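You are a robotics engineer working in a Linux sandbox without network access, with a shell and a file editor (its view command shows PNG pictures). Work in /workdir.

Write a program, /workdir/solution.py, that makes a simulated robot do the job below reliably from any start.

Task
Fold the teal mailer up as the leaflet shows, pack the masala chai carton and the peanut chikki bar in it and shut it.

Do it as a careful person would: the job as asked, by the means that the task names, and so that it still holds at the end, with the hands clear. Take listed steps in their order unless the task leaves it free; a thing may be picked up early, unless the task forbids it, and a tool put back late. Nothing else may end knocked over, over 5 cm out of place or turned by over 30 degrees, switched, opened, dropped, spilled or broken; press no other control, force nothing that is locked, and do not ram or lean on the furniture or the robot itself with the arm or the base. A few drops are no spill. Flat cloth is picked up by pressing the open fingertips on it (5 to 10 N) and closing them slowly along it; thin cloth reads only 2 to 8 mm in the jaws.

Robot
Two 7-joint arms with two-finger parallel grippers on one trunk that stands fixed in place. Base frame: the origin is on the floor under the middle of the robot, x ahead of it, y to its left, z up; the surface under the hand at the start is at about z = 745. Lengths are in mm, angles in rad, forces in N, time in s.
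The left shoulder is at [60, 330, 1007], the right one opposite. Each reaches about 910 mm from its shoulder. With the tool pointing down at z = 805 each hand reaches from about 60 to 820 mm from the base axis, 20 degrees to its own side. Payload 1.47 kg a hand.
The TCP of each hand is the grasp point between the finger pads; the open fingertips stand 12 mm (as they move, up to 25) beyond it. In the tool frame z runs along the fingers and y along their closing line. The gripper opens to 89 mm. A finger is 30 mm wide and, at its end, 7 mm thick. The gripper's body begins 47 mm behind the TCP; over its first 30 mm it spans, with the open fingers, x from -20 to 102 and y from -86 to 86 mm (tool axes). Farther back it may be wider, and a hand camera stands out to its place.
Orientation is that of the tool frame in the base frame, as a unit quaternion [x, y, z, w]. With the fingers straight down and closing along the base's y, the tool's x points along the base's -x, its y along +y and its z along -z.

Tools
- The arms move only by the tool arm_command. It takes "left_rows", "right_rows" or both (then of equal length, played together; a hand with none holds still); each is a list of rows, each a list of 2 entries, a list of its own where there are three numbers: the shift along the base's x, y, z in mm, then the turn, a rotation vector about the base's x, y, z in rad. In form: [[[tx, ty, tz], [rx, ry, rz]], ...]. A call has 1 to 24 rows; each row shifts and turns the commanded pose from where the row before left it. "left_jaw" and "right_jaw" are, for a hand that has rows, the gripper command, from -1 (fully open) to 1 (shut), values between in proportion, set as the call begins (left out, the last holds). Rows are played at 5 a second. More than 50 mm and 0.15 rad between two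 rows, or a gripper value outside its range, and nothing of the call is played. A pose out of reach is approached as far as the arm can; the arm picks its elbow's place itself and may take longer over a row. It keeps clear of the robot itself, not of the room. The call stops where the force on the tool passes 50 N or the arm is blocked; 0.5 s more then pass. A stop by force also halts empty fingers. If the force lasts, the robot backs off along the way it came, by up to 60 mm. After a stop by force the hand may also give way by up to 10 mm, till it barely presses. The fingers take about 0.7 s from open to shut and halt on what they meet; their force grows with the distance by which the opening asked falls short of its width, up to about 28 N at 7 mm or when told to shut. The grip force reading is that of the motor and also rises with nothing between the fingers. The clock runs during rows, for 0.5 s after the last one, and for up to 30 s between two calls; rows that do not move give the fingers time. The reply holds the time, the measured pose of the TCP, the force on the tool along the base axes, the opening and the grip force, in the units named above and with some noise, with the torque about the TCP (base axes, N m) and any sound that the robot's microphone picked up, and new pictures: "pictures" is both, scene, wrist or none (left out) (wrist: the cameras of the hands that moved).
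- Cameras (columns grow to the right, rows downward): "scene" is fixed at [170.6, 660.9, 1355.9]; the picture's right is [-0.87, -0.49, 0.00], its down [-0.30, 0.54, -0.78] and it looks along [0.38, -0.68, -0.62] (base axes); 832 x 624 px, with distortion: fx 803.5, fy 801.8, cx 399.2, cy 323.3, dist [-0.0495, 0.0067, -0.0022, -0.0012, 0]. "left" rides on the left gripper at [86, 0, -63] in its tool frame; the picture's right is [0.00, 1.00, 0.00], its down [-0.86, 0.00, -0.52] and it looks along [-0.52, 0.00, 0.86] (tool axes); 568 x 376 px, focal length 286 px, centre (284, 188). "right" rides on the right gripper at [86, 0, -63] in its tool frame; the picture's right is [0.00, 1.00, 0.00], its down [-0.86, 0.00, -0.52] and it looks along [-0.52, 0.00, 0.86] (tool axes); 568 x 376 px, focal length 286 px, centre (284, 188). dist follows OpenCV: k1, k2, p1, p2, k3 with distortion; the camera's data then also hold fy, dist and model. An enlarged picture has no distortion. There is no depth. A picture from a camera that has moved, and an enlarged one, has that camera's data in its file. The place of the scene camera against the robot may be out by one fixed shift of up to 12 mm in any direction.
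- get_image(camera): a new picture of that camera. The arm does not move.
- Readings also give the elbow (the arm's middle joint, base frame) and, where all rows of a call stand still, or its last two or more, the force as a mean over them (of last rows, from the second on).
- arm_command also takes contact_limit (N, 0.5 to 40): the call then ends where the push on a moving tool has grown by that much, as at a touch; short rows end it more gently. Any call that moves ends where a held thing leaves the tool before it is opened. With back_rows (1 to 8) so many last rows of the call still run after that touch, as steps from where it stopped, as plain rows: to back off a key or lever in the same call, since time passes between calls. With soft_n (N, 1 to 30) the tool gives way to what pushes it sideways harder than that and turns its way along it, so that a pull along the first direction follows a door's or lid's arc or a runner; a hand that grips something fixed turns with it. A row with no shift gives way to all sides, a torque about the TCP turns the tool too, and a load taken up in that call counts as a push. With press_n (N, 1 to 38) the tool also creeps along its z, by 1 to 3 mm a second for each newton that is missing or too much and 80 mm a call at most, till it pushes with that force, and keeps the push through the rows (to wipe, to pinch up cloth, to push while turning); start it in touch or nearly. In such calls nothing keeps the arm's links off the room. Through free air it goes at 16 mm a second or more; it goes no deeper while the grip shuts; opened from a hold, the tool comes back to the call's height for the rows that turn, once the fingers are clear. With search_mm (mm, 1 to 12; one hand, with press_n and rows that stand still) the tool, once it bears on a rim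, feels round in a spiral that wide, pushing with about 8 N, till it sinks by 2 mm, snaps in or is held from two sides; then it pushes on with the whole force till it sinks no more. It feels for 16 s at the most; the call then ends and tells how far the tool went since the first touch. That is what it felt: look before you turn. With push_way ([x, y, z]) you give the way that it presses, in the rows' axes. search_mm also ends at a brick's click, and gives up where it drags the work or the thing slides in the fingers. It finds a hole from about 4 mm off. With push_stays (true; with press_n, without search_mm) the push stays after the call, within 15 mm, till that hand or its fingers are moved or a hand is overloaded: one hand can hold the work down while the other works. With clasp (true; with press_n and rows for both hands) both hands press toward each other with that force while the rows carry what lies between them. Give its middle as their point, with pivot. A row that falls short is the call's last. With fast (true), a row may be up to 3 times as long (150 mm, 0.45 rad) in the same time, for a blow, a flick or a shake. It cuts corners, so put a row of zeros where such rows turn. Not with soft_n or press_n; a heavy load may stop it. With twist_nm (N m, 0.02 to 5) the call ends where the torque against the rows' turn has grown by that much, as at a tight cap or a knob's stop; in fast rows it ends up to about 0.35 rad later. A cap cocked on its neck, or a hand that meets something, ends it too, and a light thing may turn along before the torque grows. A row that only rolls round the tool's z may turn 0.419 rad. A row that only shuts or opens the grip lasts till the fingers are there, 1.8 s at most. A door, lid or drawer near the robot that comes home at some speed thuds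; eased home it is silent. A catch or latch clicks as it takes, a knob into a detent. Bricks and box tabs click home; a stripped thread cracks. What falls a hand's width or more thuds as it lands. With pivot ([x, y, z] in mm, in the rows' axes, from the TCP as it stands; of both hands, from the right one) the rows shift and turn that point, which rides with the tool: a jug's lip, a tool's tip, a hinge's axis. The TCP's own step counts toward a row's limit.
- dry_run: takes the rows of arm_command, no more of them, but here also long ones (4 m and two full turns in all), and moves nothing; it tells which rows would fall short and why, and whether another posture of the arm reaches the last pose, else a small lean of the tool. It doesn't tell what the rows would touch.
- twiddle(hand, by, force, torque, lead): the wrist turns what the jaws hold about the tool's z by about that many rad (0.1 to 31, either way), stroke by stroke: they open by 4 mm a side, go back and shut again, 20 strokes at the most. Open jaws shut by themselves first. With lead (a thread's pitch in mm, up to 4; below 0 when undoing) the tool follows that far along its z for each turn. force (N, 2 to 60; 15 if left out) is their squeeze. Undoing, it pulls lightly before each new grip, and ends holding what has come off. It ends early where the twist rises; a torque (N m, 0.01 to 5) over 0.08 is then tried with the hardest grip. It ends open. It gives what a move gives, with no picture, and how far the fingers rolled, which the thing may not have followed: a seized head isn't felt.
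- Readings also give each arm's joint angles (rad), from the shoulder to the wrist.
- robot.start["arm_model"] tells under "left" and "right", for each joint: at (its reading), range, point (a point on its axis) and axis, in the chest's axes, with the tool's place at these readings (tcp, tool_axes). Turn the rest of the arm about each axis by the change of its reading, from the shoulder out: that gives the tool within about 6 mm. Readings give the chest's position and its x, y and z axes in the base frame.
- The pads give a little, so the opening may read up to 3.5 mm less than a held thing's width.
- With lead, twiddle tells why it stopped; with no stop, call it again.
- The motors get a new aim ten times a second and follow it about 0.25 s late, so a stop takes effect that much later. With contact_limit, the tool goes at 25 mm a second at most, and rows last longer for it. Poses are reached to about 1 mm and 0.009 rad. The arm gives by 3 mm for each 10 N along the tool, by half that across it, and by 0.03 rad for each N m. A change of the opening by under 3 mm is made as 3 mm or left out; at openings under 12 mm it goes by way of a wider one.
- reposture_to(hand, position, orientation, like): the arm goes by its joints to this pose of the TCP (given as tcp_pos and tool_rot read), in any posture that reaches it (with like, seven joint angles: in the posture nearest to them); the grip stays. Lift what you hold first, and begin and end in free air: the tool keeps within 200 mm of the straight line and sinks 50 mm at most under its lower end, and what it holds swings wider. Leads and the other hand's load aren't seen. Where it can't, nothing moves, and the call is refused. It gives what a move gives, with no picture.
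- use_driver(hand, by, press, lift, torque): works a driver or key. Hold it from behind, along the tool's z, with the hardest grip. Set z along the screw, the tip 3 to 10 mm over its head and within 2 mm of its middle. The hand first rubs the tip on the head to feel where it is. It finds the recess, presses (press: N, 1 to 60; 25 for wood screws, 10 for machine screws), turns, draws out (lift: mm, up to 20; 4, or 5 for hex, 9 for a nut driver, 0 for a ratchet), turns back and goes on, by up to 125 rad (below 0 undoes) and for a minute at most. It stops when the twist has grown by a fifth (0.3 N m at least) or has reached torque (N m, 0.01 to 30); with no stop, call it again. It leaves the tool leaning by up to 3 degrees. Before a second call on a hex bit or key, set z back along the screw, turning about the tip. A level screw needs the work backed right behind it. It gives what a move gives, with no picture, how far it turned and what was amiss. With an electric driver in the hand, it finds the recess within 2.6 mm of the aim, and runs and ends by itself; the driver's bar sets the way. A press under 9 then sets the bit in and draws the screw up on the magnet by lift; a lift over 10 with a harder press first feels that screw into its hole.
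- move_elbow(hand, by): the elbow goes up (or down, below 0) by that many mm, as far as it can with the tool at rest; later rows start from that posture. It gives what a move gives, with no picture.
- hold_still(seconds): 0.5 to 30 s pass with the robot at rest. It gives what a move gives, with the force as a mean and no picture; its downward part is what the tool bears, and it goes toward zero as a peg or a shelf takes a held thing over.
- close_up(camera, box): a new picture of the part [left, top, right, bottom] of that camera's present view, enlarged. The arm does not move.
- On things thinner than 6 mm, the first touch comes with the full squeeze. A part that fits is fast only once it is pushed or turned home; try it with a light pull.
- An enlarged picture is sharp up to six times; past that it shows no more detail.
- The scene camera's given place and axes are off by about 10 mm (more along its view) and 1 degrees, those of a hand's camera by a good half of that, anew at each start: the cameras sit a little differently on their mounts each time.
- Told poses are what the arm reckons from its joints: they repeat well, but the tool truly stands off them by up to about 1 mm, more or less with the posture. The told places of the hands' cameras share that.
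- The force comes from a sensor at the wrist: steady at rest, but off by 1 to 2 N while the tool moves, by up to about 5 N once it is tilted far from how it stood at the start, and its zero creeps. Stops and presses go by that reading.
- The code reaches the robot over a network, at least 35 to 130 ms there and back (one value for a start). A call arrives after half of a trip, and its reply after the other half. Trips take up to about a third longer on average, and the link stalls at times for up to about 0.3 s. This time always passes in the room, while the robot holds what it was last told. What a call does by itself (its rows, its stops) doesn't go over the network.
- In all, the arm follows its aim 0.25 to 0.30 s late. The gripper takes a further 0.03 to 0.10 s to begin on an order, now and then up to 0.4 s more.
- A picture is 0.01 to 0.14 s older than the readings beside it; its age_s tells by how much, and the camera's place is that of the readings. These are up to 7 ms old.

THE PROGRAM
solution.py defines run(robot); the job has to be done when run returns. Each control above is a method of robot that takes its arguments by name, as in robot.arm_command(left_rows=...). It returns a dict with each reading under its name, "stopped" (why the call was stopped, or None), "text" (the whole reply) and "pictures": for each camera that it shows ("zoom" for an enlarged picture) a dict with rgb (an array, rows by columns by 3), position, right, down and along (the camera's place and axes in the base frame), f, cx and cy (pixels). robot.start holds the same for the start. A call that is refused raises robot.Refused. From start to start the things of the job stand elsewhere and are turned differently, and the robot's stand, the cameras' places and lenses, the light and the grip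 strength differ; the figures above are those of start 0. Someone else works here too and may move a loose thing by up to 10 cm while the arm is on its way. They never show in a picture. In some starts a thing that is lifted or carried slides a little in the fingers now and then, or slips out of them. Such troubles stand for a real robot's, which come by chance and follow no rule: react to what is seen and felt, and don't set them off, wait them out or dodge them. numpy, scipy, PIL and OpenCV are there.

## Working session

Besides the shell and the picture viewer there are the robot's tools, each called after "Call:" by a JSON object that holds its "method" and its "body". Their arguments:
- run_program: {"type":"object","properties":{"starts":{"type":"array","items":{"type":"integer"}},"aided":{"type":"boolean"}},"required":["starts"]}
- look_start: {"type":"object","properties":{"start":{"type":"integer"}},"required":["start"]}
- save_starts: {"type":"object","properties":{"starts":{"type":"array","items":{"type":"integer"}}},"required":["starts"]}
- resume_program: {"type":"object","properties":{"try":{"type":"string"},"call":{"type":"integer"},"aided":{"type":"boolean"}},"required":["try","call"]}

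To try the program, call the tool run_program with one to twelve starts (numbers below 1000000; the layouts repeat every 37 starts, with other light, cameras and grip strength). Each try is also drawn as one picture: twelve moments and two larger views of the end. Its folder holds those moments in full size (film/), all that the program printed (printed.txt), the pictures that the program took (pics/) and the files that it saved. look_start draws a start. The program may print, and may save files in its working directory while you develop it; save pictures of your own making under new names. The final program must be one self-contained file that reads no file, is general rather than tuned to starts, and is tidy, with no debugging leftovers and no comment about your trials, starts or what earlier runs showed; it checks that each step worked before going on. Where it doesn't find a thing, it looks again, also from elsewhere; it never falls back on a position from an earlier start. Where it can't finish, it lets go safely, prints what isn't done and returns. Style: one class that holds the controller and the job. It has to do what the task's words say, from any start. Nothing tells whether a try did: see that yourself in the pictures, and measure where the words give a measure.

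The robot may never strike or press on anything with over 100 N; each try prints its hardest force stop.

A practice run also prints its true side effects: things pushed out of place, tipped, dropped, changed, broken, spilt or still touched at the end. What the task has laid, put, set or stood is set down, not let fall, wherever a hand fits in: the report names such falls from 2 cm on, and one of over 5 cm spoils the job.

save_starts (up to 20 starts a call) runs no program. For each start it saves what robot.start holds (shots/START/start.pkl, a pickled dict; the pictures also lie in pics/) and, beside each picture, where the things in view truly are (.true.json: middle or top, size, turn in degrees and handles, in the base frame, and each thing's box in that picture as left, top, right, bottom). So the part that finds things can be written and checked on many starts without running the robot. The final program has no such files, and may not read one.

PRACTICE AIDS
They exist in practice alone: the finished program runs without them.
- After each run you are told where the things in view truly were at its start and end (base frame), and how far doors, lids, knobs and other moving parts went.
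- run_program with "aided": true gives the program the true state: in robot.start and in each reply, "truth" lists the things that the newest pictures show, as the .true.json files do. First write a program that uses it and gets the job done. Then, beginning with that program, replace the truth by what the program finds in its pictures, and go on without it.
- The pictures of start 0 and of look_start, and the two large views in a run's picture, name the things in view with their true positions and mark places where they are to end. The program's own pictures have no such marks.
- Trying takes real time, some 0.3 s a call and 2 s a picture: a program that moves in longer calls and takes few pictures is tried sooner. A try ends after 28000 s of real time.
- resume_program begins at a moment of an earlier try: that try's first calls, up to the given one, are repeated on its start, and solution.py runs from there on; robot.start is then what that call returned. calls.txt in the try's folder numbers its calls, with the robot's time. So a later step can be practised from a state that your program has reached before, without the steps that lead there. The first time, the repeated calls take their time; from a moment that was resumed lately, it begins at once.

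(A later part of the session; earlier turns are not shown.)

```bash
cd /workdir && wc -l src/*.py && cat src/1head.py src/2motion.py
```

```text
  185 src/1head.py
  128 src/2motion.py
  163 src/3vision.py
   70 src/4things.py
  106 src/5arrange.py
  337 src/6fold.py
   94 src/7pack.py
   68 src/8job.py
   72 src/9dev.py
 1223 total
"""Fold a roll-end tuck-top mailer, pack two things in it and shut it.

One hand holds the card while the other folds it. A hand is named by its sign g
(+1 right, -1 left). Waypoints are written for the right hand in the mailer's frame
(origin under the middle of its floor, X to the right, Y toward the lid) and are
mirrored for the left one. A hand's pose is [x, y, z, azimuth of its camera, lean
toward x, lean toward y]. Lengths are in mm, angles in degrees, forces in N.
"""
import re

import cv2
import numpy as np
from scipy.ndimage import distance_transform_edt
from scipy.optimize import minimize
from scipy.spatial.transform import Rotation

HAND = {1: "right", -1: "left"}
TABLE_Z = 745.0
FULL_OPEN = 88.9
UP = np.array([0.0, 0.0, 1.0])
STILL = (np.zeros(3), np.zeros(3))

# Spots on the shut fingertips (tool x, y): away from the camera, toward it, outer face.
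HEEL, TOE, PAD = (-14.7, 0), (14.7, 0), (0, 4)

# Width, length and height of what is packed, and its place along the mailer's X.
GOODS = {"masala chai carton": ((50, 80, 20), -24), "peanut chikki bar": ((42, 80, 17), 35)}

HALF_CARD = 1.4
BLANK_MIDDLE = 60j
FLAP_LEAN = 55
TABLE_CELL = 2.5
TABLE_GRID = np.arange(100, 1150, TABLE_CELL)[:, None] + 1j * np.arange(-750, 750, TABLE_CELL)


def mirrored(half):
    return half + [(-x, y) for x, y in half[::-1]]


def blank_panels():
    """Each panel of the flat blank: its parent, a point and the axis of its crease, its outline."""
    ear = [(90, 59.5), (141.5, 59.5), (141.5, 101), (117, 115), (90, 117.5)]
    panels = {
        "floor": (None, None, None, mirrored([(93.4, -56.5), (93.4, 56.5)])),
        "front": ("floor", (0, -56.5), (-1, 0), mirrored([(90, -56.5), (90, -119.5), (11, -119.5), (6, -110)])),
        "back": ("floor", (0, 56.5), (1, 0), mirrored([(90, 56.5), (90, 119.8)])),
        "lid": ("back", (0, 119.8), (1, 0), mirrored([(82.3, 119.8), (82.3, 229.4)])),
        "flap": ("lid", (0, 229.4), (1, 0),
                 mirrored([(76.5, 229.4), (76.5, 265), (73.8, 275), (66.5, 282.3), (56.5, 285)])),
    }
    for g in HAND:
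        sided = {
            "front ear": ("front", 90, [(x, -y) for x, y in ear]),
            "back ear": ("back", 90, ear),
            "outer": ("floor", 93.4, [(93.4, -56.5), (156.3, -56.5), (156.3, 56.5), (93.4, 56.5)]),
            "top": (("outer", g), 156.3, [(156.3, -53), (163.1, -53), (163.1, 53), (156.3, 53)]),
            "inner": (("top", g), 163.1, [(163.1, -52.5), (223.5, -50.5), (223.5, 50.5), (163.1, 52.5)]),
            "wing": ("lid", 82.3, [(82.3, 122.5), (92, 123.3), (102, 130), (112, 138), (124, 151),
                                   (135.5, 169.5), (135.5, 203.5), (82.3, 222.5)]),
        }
        for name, (parent, crease, outline) in sided.items():
            panels[name, g] = (parent, (g * crease, 0), (0, -g), [(g * x, y) for x, y in outline])
    return panels


PANELS = blank_panels()


def vec(*values):
    return np.array(values, float)


def sind(a):
    return np.sin(np.radians(a))


def cosd(a):
    return np.cos(np.radians(a))


def cis(a):
    return np.exp(1j * np.radians(a))


def wrap(a):
    return (a + 180) % 360 - 180


def turn(x, y, z):
    """Rotation matrix of a rotation vector in degrees."""
    return cv2.Rodrigues(np.radians(vec(x, y, z)))[0]


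def raised(places, z):
    """Points in space from places in the plane, given as complex numbers."""
    return np.stack(np.broadcast_arrays(np.real(places), np.imag(places), z), -1)


def tool_axes(azimuth, lean_x, lean_y):
    return turn(-lean_y, lean_x, 0) @ turn(0, 0, azimuth) @ np.diag([1.0, -1, -1])


def tool_angles(axes, near):
    """Azimuth and lean of a tool with these axes; of all equal azimuths the one next to near."""
    up = -axes[:, 2]
    slant = np.hypot(*up[:2])
    lean = up[:2] / max(slant, 1e-9) * np.degrees(np.arctan2(slant, up[2]))
    x = turn(-lean[1], lean[0], 0).T @ axes[:, 0]
    return np.r_[near + wrap(np.degrees(np.arctan2(x[1], x[0])) - near), lean]


def tip_length(opening):
    """How far the fingertips stand beyond the TCP; the fingers swing on links of 55 mm."""
    return np.sqrt(55 ** 2 - (opening / 2 - 9) ** 2) - 29.9


def on_wall(end, angle, up, x):
    """Point on the outside of the front (end -1) or back (end +1) wall."""
    return vec(x, end * (56.5 + up * cosd(angle) + HALF_CARD * sind(angle)),
               HALF_CARD + up * sind(angle) - HALF_CARD * cosd(angle))


def on_lid(lid, along, flap=0, beyond=0, off=HALF_CARD):
    """Y and z of a point on the outside of the lid or, beyond its end, of the tuck flap."""
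    return vec(56.5 - along * sind(lid) - beyond * sind(lid + flap) + off * cosd(lid + flap),
               64.7 + along * cosd(lid) + beyond * cosd(lid + flap) + off * sind(lid + flap))


def on_flap(lid, flap, beyond, off=HALF_CARD):
    return on_lid(lid, 109.6, flap, beyond, off)


def rim_points(outline, spacing):
    """Evenly spread points on an outline and their outward normals, as complex numbers."""
    corners = np.array([complex(*p) for p in outline])
    sides = np.roll(corners, -1) - corners
    outward = -1j * np.sign((corners.conj() * sides).imag.sum())
    points = []
    for corner, side in zip(corners, sides):
        count = max(1, round(abs(side) / spacing))
        points += [(corner + side * (i + 0.5) / count, outward * side / abs(side)) for i in range(count)]
    return np.array(points).T


def both_faces(places):
    return np.vstack([raised(places, 0), raised(places, 2 * HALF_CARD)])


def sample(image, pixels):
    """Values of an image at a table of pixels; zero outside it."""
    return cv2.remap(image, np.clip(pixels, -9, 9999).astype(np.float32), None, cv2.INTER_LINEAR)


def grid_pixels(places):
    cells = (places - TABLE_GRID[0, 0]) / TABLE_CELL
    return np.stack([cells.imag, cells.real], -1)


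def on_grid(image, places):
    """Values of a map of the table at these places."""
    return sample(image, grid_pixels(np.atleast_2d(places)))


RIMS = {name: rim_points(panel[3], 6) for name, panel in PANELS.items()}
CORNERS = {name: both_faces(np.array([complex(*p) for p in panel[3]])) for name, panel in PANELS.items()}


class MailerJob:
    """The controller and the job."""

    def __init__(self, robot):
        self.robot = robot
        self.reading = dict(robot.start)
        self.arm_model = robot.start["arm_model"]
        self.place = vec(0, 0, -90)  # x, y and turn of the mailer
        self.folds = {name: 0.0 for name in PANELS}
        self.mount = {g: np.zeros(6) for g in HAND}  # shift and turn of each camera on its mount
        self.opening = {g: self.read(g, "opening") for g in HAND}
        self.aim = {g: self.measured(g) for g in HAND}
        self.aim_unsure = {g: False for g in HAND}
        self.holds = {}  # how each hand holds the mailer, if it does
        self.goods = {}  # where the things to pack were last seen
        self.clicks = 0
        self.in_work = []  # the folds that the present step may change

    # ------------------------------------------------------------------ readings

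    def note(self, reply):
        self.reading.update(reply)
        self.clicks += sum(line.count("click") for line in reply["text"].split("\n") if line.startswith("heard"))

    def read(self, g, name):
        return np.array(self.reading[f"{HAND[g]}_{name}"], float)

    def measured(self, g):
        """The hand's pose; its azimuth is counted on through the range of the last joint."""
        tcp, axes = self.read(g, "tcp_pos"), Rotation.from_quat(self.read(g, "tool_rot")).as_matrix()
        forearm = tcp - 200 * axes[:, 2] - self.read(g, "elbow")
        near = np.degrees(np.arctan2(forearm[1], forearm[0]) - g * self.read(g, "joint angles")[6])
        return np.r_[tcp, tool_angles(axes, near)]

    def on_hand(self, g, x=0, y=0, back=0):
        """A point given in tool axes from between the fingertips, in the base frame."""
        pose = self.measured(g)
        return pose[:3] + tool_axes(*pose[3:]) @ vec(x, y, tip_length(max(0, self.read(g, "opening"))) - back)

    def tip(self, g, spot=(0, 0)):
        """Where a spot of the fingertips is, in the terms of that hand's waypoints."""
        return self.to_mailer(self.on_hand(g, spot[0], g * spot[1])) * (g, 1, 1)

    @staticmethod
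    def require(condition, otherwise):
        if not condition:
            raise RuntimeError(otherwise)

    # ------------------------------------------------------------------ moving

    def pose(self, g, tip, azimuth, lean=(0, 0), spot=(0, 0), pitch=0, opening=None):
        """The pose for a waypoint; with pitch, the hand is then turned about the mailer's X."""
        heading = (azimuth if g > 0 else 180 - azimuth) + wrap(self.place[2] + 90) - 90
        axes = tool_axes(heading - self.place[2], g * lean[0], lean[1])
        axes = turn(0, 0, self.place[2]) @ turn(pitch, 0, 0) @ axes
        length = tip_length(self.opening[g] if opening is None else opening)
        tcp = self.to_base(vec(*tip) * (g, 1, 1)) - axes @ vec(spot[0], g * spot[1], length)
        return np.r_[tcp, tool_angles(axes, heading)]

    def send(self, rows, jaws=None, **options):
        """One call of arm_command. Tells why it ended early, if that was a touch or a lost hold."""
        for g, opening in (jaws or {}).items():
            options[f"{HAND[g]}_jaw"] = float(np.clip(1 - 2 * opening / FULL_OPEN, -1, 1))
            self.opening[g] = opening
        for g, steps in rows.items():
            options[f"{HAND[g]}_rows"] = np.array(steps).tolist()
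        self.note(self.robot.arm_command(**options))
        stopped, text = self.reading["stopped"], self.reading["text"]
        if stopped or "press_n" in options or "now the measured one" in text or "out of reach" in text:
            for g in rows:
                self.aim[g], self.aim_unsure[g] = self.measured(g), True
        self.require(not re.search("would meet|passed its limit|blocked", text), f"the arm was stopped ({stopped})")
        return stopped

    def move(self, paths, step=45, turn_step=8, dwell=0, carrying=False, **options):
        """Lead the hands through their lists of poses, in step with each other."""
        for g in paths:
            if self.aim_unsure[g] and np.linalg.norm(self.read(g, "wrist_force")) < 1.2:
                self.aim[g], self.aim_unsure[g] = self.measured(g), False
        length = max(map(len, paths.values()))
        goals = [np.array([poses[min(i, len(poses) - 1)] for poses in paths.values()]) for i in range(length + dwell)]
        while goals:
            track = [np.array([self.aim[g] for g in paths])]
            for goal in goals:
                way = (goal - track[-1]).reshape(-1, 2, 3)
                count = (np.linalg.norm(way, axis=2) / (step, turn_step)).max()
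                track += list(np.linspace(track[-1], goal, max(1, int(np.ceil(count - 1e-6))) + 1)[1:])
            part = np.array(track[:25])
            rows = {}
            for g, poses in zip(paths, part.swapaxes(0, 1)):
                rows[g] = [(b[:3] - a[:3], Rotation.from_matrix(tool_axes(*b[3:]) @ tool_axes(*a[3:]).T).as_rotvec())
                           for a, b in zip(poses, poses[1:])]
                self.aim[g] = poses[-1]
            stopped = self.send(rows, **options)
            if stopped and (carrying or "held thing" not in stopped):
                return stopped
            row = re.search(r"stopped in row (\d+)", self.reading["text"])
            goals = track[int(row[1]):] if stopped and row else track[25:]
        return None

    def path(self, g, *waypoints, opening=None, **options):
        if opening is not None:
            options["jaws"] = {g: opening}
        return self.move({g: [self.pose(g, *point, opening=opening) for point in waypoints]}, **options)

    def shift(self, g, *offsets, **options):
        """Move by offsets in the base frame, each counted from the present aim."""
        return self.move({g: [self.aim[g] + np.r_[offset, 0, 0, 0] for offset in offsets]}, **options)

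    def jaw(self, g, opening, rows=2):
        self.send({g: [STILL] * rows}, {g: opening})

    def press(self, g, newtons, rows, way=-UP, **options):
        self.send({g: [STILL] * rows}, press_n=newtons, push_way=(way / np.linalg.norm(way)).tolist(), **options)

    def kinematics(self, g, joints):
        """The TCP, the tool's axes and the Jacobian (turns weighed by 200 mm) at these joint angles."""
        model = self.arm_model[HAND[g]]
        axes, origin, hinges = np.eye(3), np.zeros(3), []
        for point, axis, change in zip(model["point"], model["axis"], np.degrees(joints - model["at"])):
            point, axis = axes @ point + origin, axes @ axis
            hinges.append((point, axis))
            spin = turn(*axis * change)
            axes, origin = spin @ axes, spin @ (origin - point) + point
        tcp, (points, directions) = axes @ model["tcp"] + origin, np.swapaxes(hinges, 0, 1)
        jacobian = np.c_[np.cross(directions, tcp - points), 200 * directions].T
        return tcp + self.reading["chest position"], axes @ np.transpose(model["tool_axes"]), jacobian

    def shoulder(self, g):
        return complex(*self.arm_model[HAND[g]]["point"][0][:2])

    def repose(self, g, pose):
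        """Go to a pose in free air with the elbow up, over the line from the shoulder to the wrist."""
        heading = np.angle(complex(*pose[:2]) - self.shoulder(g))
        joints = vec(g * heading, 0, 0, 1.7, 0, 1.4, g * (heading - np.radians(pose[3])))
        for _ in range(40):
            tcp, axes, jacobian = self.kinematics(g, joints)
            miss = np.r_[pose[:3] - tcp, 200 * Rotation.from_matrix(tool_axes(*pose[3:]) @ axes.T).as_rotvec()]
            jacobian[:, 2] = 0
            change = jacobian.T @ np.linalg.solve(jacobian @ jacobian.T + 25 * np.eye(6), miss)
            joints += change * 0.4 / max(0.4, abs(change).max())
        joints = np.clip(joints, *np.transpose(self.arm_model[HAND[g]]["range"]))
        self.note(self.robot.reposture_to(hand=HAND[g], position=pose[:3].tolist(), like=joints.tolist(),
                                          orientation=Rotation.from_matrix(tool_axes(*pose[3:])).as_quat().tolist()))
        self.aim[g], self.aim_unsure[g] = self.measured(g), True
```

```bash
cd /workdir && cat src/3vision.py src/4things.py
```

```text
    # ------------------------------------------------------------------ pictures

    def snap(self, g):
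        """A picture from a hand's camera, with maps of what is teal and what the robot hides."""
        picture = self.robot.get_image(camera=HAND[g])["pictures"][HAND[g]]
        return self.view(g, picture)

    def view(self, g, picture):
        rgb = cv2.GaussianBlur(picture["rgb"].astype(np.float32), (0, 0), 0.8)
        view = dict(picture, g=g, rgb=rgb, axes=np.array([picture[k] for k in ("right", "down", "along")]))
        clear = self.clear_part(view)
        green = rgb[..., 1] - rgb[..., 0]
        teal = green > 0.13 * (rgb[..., 1] + rgb[..., 0]) + 4
        view.update(clear=clear, green=green, teal=np.where(teal, np.float32(1), -clear))
        return view

    def clear_part(self, view):
        """1 where the view is free, 0 on its hand's fingers and on the other hand and forearm."""
        g, clear = view["g"], np.ones(view["rgb"].shape[:2], np.float32)
        half = self.read(g, "opening") / 2
        for side in (1, -1):
            for profile in ([(-2, -2), (6, -2), (14, 30), (14, 55), (-2, 55)], [(-2, 44), (26, 44), (45, 70), (-half, 70)]):
                part = [self.on_hand(g, x, side * (half + y), back) for x in (-17, 17) for y, back in profile]
                cv2.fillConvexPoly(clear, cv2.convexHull(np.int32(self.project(view, np.array(part)))), 0)
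        half = self.read(-g, "opening") / 2
        balls = [(0, side * y, back, radius) for side in (1, -1)
                 for y, back, radius in ((half, 6, 18), (half + 4, 28, 22), (half + 14, 52, 28), (32, 85, 36))]
        balls += [(86, 0, 100, 32), (45, 0, 115, 30)] + [(0, 0, back, 52) for back in range(120, 300, 30)]
        balls = [(self.on_hand(-g, *ball[:3]), ball[3]) for ball in balls]
        balls += [(centre, 65) for centre in np.linspace(balls[-1][0], self.read(-g, "elbow"), 9)]
        for centre, radius in balls:
            ray = self.to_camera(view, centre)
            if ray[2] > max(radius, 0.5 * np.linalg.norm(ray)):
                size = view["f"] * radius * np.linalg.norm(ray) / ray[2] ** 2
                cv2.circle(clear, self.project(view, centre).astype(int).tolist(), int(size), 0, -1)
        return clear

    def to_camera(self, view, points):
        mount = self.mount[view["g"]]
        return ((points - view["position"]) @ view["axes"].T - mount[:3]) @ turn(*mount[3:])

    def project(self, view, points):
        rays = self.to_camera(view, points)
        return view["f"] * rays[..., :2] / np.maximum(rays[..., 2:], 5) + [view["cx"] - 0.5, view["cy"] - 0.5]

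    def from_above(self, view, image, grid, height=0):
        """An image of a view, laid on a level grid of places at that height over the table."""
        return sample(image, self.project(view, raised(grid, TABLE_Z + height)))

    # ------------------------------------------------------------------ seeing the mailer

    def to_base(self, points):
        return np.asarray(points, float) @ turn(0, 0, self.place[2]).T + vec(*self.place[:2], TABLE_Z)

    def to_mailer(self, points):
        return (points - vec(*self.place[:2], TABLE_Z)) @ turn(0, 0, self.place[2])

    def folded(self, points):
        """Where points of the flat blank's panels are now, in the base frame."""
        frames = {"floor": (turn(0, 0, self.place[2]), vec(*self.place[:2], TABLE_Z))}
        for name, (parent, crease, axis, _) in PANELS.items():
            if parent:
                axes, origin = frames[parent]
                bent = axes @ turn(axis[0] * self.folds[name], axis[1] * self.folds[name], 0)
                frames[name] = bent, origin + (axes - bent) @ vec(*crease, HALF_CARD)
        return [points[name] @ axes.T + origin for name, (axes, origin) in frames.items()]

    def rim(self, margin=0):
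        return np.vstack(self.folded({name: both_faces(p + margin * n) for name, (p, n) in RIMS.items()}))

    def silhouette(self, view):
        mask = np.zeros(view["teal"].shape, np.float32)
        for corners in self.folded(CORNERS):
            for face in np.split(self.project(view, corners), 2):
                cv2.fillPoly(mask, [np.round(8 * face).astype(np.int32)], 1, shift=3)
        return mask

    def match_edges(self, view, reach):
        """Rim points on the expected silhouette, their normals in the picture and where the teal
        really ends along these; then how many points were looked for."""
        pixels = self.project(view, self.rim())
        ahead = self.folded({name: both_faces(p + 1j * n) for name, (p, n) in RIMS.items()})
        normals = (self.project(view, np.vstack(ahead)) - pixels) @ [[0, 1], [-1, 0]]
        normals /= np.linalg.norm(normals, axis=1, keepdims=True) + 1e-9

        def across(image, steps):
            return sample(image, pixels[:, None] + np.asarray(steps)[:, None] * normals[:, None])

        sides = across(self.silhouette(view), [-5, -3, -1.4, 1.4, 3, 5])
        behind, before = sides[:, :3].max(1) > 0.4, sides[:, 3:].max(1) > 0.4
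        normals[before] *= -1
        sought = (behind != before) & (across(view["clear"], [-4, 4]).min(1) > 0.99)
        steps = np.arange(-reach - 3, reach + 4)
        teal, green = across(view["teal"], steps), across(view["green"], steps)
        ends = (teal[:, 1:-5] > 0.5) & (teal[:, 5:-1] < -0.9)
        drop = green[:, :-2] - green[:, 2:]
        strength = ends * drop[:, 2:-2] / (1 + (steps[3:-3] / reach) ** 2)
        found = np.flatnonzero(sought & (strength.max(1) > 0))
        window = strength[found].argmax(1)[:, None] + np.arange(5)
        weights = np.maximum(drop[found[:, None], window], 0) ** 2
        offsets = (weights * steps[window + 1]).sum(1) / weights.sum(1)
        return found, normals[found], (pixels * normals).sum(1)[found] + offsets, sought.sum()

    def fit(self, views, calibrate=False):
        """Fit the mailer's place and folds (and the cameras' mounts) to its outline in the views.
        Tells whether the outline was found and fixes the place."""
        names = [name for name in PANELS if self.folds[name]]
        slack = [5 if name in ("front", "back", "lid", "flap") or name[0] == "wing" else 3 for name in names]
        slack = np.r_[30, 30, 10, slack, [5, 5, 5, 0.6, 0.6, 0.6] * 2 * calibrate]
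        prior = np.r_[self.place, [self.folds[name] for name in names], self.mount[1], self.mount[-1]]

        def misses(change, matches):
            state = prior.copy()
            state[:len(slack)] += change * slack
            self.place, self.mount = state[:3], {1: state[-12:-6], -1: state[-6:]}
            self.folds.update(zip(names, state[3:]))
            rim = self.rim()
            return np.concatenate([(self.project(view, rim[found]) * normals).sum(1) - ends
                                   for view, (found, normals, ends, _) in zip(views, matches)])

        change, unit = np.zeros(len(slack)), np.eye(len(slack))
        for reach in (24, 16, 10, 6, 4, 3):
            matches = [self.match_edges(view, reach) for view in views]
            miss = misses(change, matches)
            slopes = np.array([misses(change + 1e-3 * e, matches) - miss for e in unit]).T / 1e-3
            step = np.zeros(len(slack))
            for _ in range(5):
                weights = 0.25 / (1 + ((miss + slopes @ step) / (reach / 4)) ** 2)
                information = slopes.T * weights @ slopes + unit
                step = -np.linalg.solve(information, slopes.T @ (weights * miss) + change)
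            change += step
            miss = misses(change, matches)
        self.agreement = (abs(miss) < 1.5).sum() / max(60, sum(match[3] for match in matches))
        self.doubt = (np.sqrt(np.diag(np.linalg.inv(information))) * slack)[:3]
        return self.agreement > 0.6 and self.doubt.max() < 1.5

    def search(self, views, turns):
        """Set the mailer's place to where on the table, at one of these turns, most of it is teal."""
        cell, border, layer = 5, 60, 15
        grid = np.arange(0, 1150, cell)[:, None] + 1j * np.arange(-800, 800, cell)
        points = self.to_mailer(self.rim(-4))[::3]
        levels = np.round(points[:, 2] / layer).astype(int)
        teal = {level: sum(self.from_above(view, view["teal"], grid, level * layer) for view in views)
                for level in set(levels)}
        inner = grid[border:-border, border:-border]
        best = -np.inf
        for angle in turns:
            cells = np.round(points @ turn(0, 0, angle).T / cell).astype(int) + border
            score = sum(teal[level][i:i + inner.shape[0], j:j + inner.shape[1]]
                        for level, (i, j, _) in zip(levels, cells))
            if score.max() > best:
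                best, spot = score.max(), inner.flat[score.argmax()]
                self.place = vec(spot.real, spot.imag, angle)

    def scan_fold(self, views, name):
        """Set a fold to the angle that explains the views best; in doubt it stays as expected."""
        expected, scores = self.folds[name], {}
        for angle in [expected, *range(-5, 130, 8)]:
            self.folds[name] = angle
            scores[angle] = sum((self.silhouette(view) * view["teal"]).sum() for view in views)
            scores[angle] -= 6 * min(abs(angle - expected), 25)
        self.folds[name] = max(scores, key=scores.get)

    # ------------------------------------------------------------------ seeing the table and the goods

    def map_table(self, views):
        """Find the table's near edge, and how far each place is from anything that is not bare table."""
        centre = complex(*self.place[:2]) + cis(self.place[2]) * BLANK_MIDDLE
        votes, rise = np.zeros((2, *TABLE_GRID.shape), np.float32)
        for view in views:
            rgb = cv2.blur(self.from_above(view, view["rgb"], TABLE_GRID), (3, 3))
            teal = self.from_above(view, view["teal"], TABLE_GRID)
            seen = cv2.erode(np.uint8(teal < -0.99), np.ones((7, 7))) > 0
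            near = seen & (abs(TABLE_GRID - centre) < 260) & (TABLE_GRID.real > centre.real - 120)
            rise += seen * np.clip(np.gradient(rgb[..., 0] - rgb[..., 2], axis=0), -8, 8)
            if near.sum() > 2000:
                light = rgb.sum(2) + 1
                tint = rgb / light[..., None]
                alike = np.linalg.norm(tint - np.median(tint[near], 0), axis=2) < 0.022
                votes += seen * np.where(alike & (light > 0.65 * np.median(light[near])), 1, -0.8)
        along = np.arange(-350, 350, 10)
        angles, offsets = (a.ravel() for a in np.meshgrid(np.arange(-40, 40, 0.5), np.arange(-380, -90, 1.5)))
        lines = centre + cis(angles)[:, None] * (offsets[:, None] + 1j * along)
        best = on_grid(rise, lines).sum(1).argmax()
        self.edge = centre + cis(angles[best]) * offsets[best], angles[best]
        covered = np.zeros(TABLE_GRID.shape, np.uint8)
        for corners in self.folded(CORNERS):
            cv2.fillConvexPoly(covered, cv2.convexHull(np.int32(grid_pixels(corners @ [1, 1j, 0]))), 1)
        bare = (votes > 0) | (cv2.dilate(covered, np.ones((9, 9))) > 0) | (self.inside_edge(TABLE_GRID) < 12)
        bare = cv2.morphologyEx(np.uint8(bare), cv2.MORPH_CLOSE, np.ones((9, 9)))
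        self.room = np.float32(TABLE_CELL * (distance_transform_edt(bare) - distance_transform_edt(1 - bare)))

    def inside_edge(self, places):
        point, angle = self.edge
        return ((places - point) / cis(angle)).real

    def colour_blobs(self, view, name):
        """Convex outlines of the patches that have this thing's colour, red or yellow."""
        red, green, blue = np.moveaxis(view["rgb"], 2, 0)
        if name == "masala chai carton":
            mask = (red > 1.45 * green + 8) & (green - blue < 0.25 * (red - blue))
        else:
            mask = (red > 2.1 * blue + 8) & (green - blue > 0.4 * (red - blue)) & (red > 1.05 * green)
        mask = cv2.morphologyEx(np.uint8(mask), cv2.MORPH_CLOSE, np.ones((9, 9)))
        outlines = cv2.findContours(mask, cv2.RETR_EXTERNAL, cv2.CHAIN_APPROX_SIMPLE)[0]
        hulls = [cv2.convexHull(outline)[:, 0].astype(np.float32) for outline in outlines]
        return [hull for hull in hulls if cv2.contourArea(hull) > 300]

    def find_thing(self, views, name, rest=0):
        """Middle and turn (of the short side) of a thing lying flat at that height, or None."""
        width, length, height = GOODS[name][0]
        foot = (vec(-1, 1, 1, -1) * width + 1j * vec(-1, -1, 1, 1) * length) / 2

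        def misfit(spot, view, blob):
            corners = raised(complex(*spot[:2]) + cis(spot[2]) * foot, TABLE_Z + rest + vec([0], [height]))
            hull = cv2.convexHull(np.float32(self.project(view, corners.reshape(8, 3))))
            shared = cv2.intersectConvexConvex(hull, blob)[0]
            return 1 - shared / (cv2.contourArea(hull) + cv2.contourArea(blob) - shared)

        blobs = [(view, blob) for view in views for blob in self.colour_blobs(view, name)]
        spots = []
        for view, blob in blobs:
            ray = np.r_[(blob.mean(0) - [view["cx"], view["cy"]]) / view["f"], 1] @ view["axes"]
            x, y, _ = view["position"] + ray * (TABLE_Z + rest + height - view["position"][2]) / min(ray[2], -0.2)
            first = min((vec(x, y, a) for a in range(0, 180, 15)), key=lambda spot: misfit(spot, view, blob))
            simplex = first + np.vstack([np.zeros(3), 6 * np.eye(3)])
            result = minimize(misfit, first, (view, blob), "Nelder-Mead", options={"initial_simplex": simplex})
            if result.fun < 0.25:
                support = sum(max(0, 0.3 - misfit(result.x, *pair)) for pair in blobs)
                spots.append((support, *result.x))
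        self.fits = np.round(sorted(spots)[::-1], 2).tolist()  #DEV
        return vec(*max(spots)[1:]) if spots else None
```

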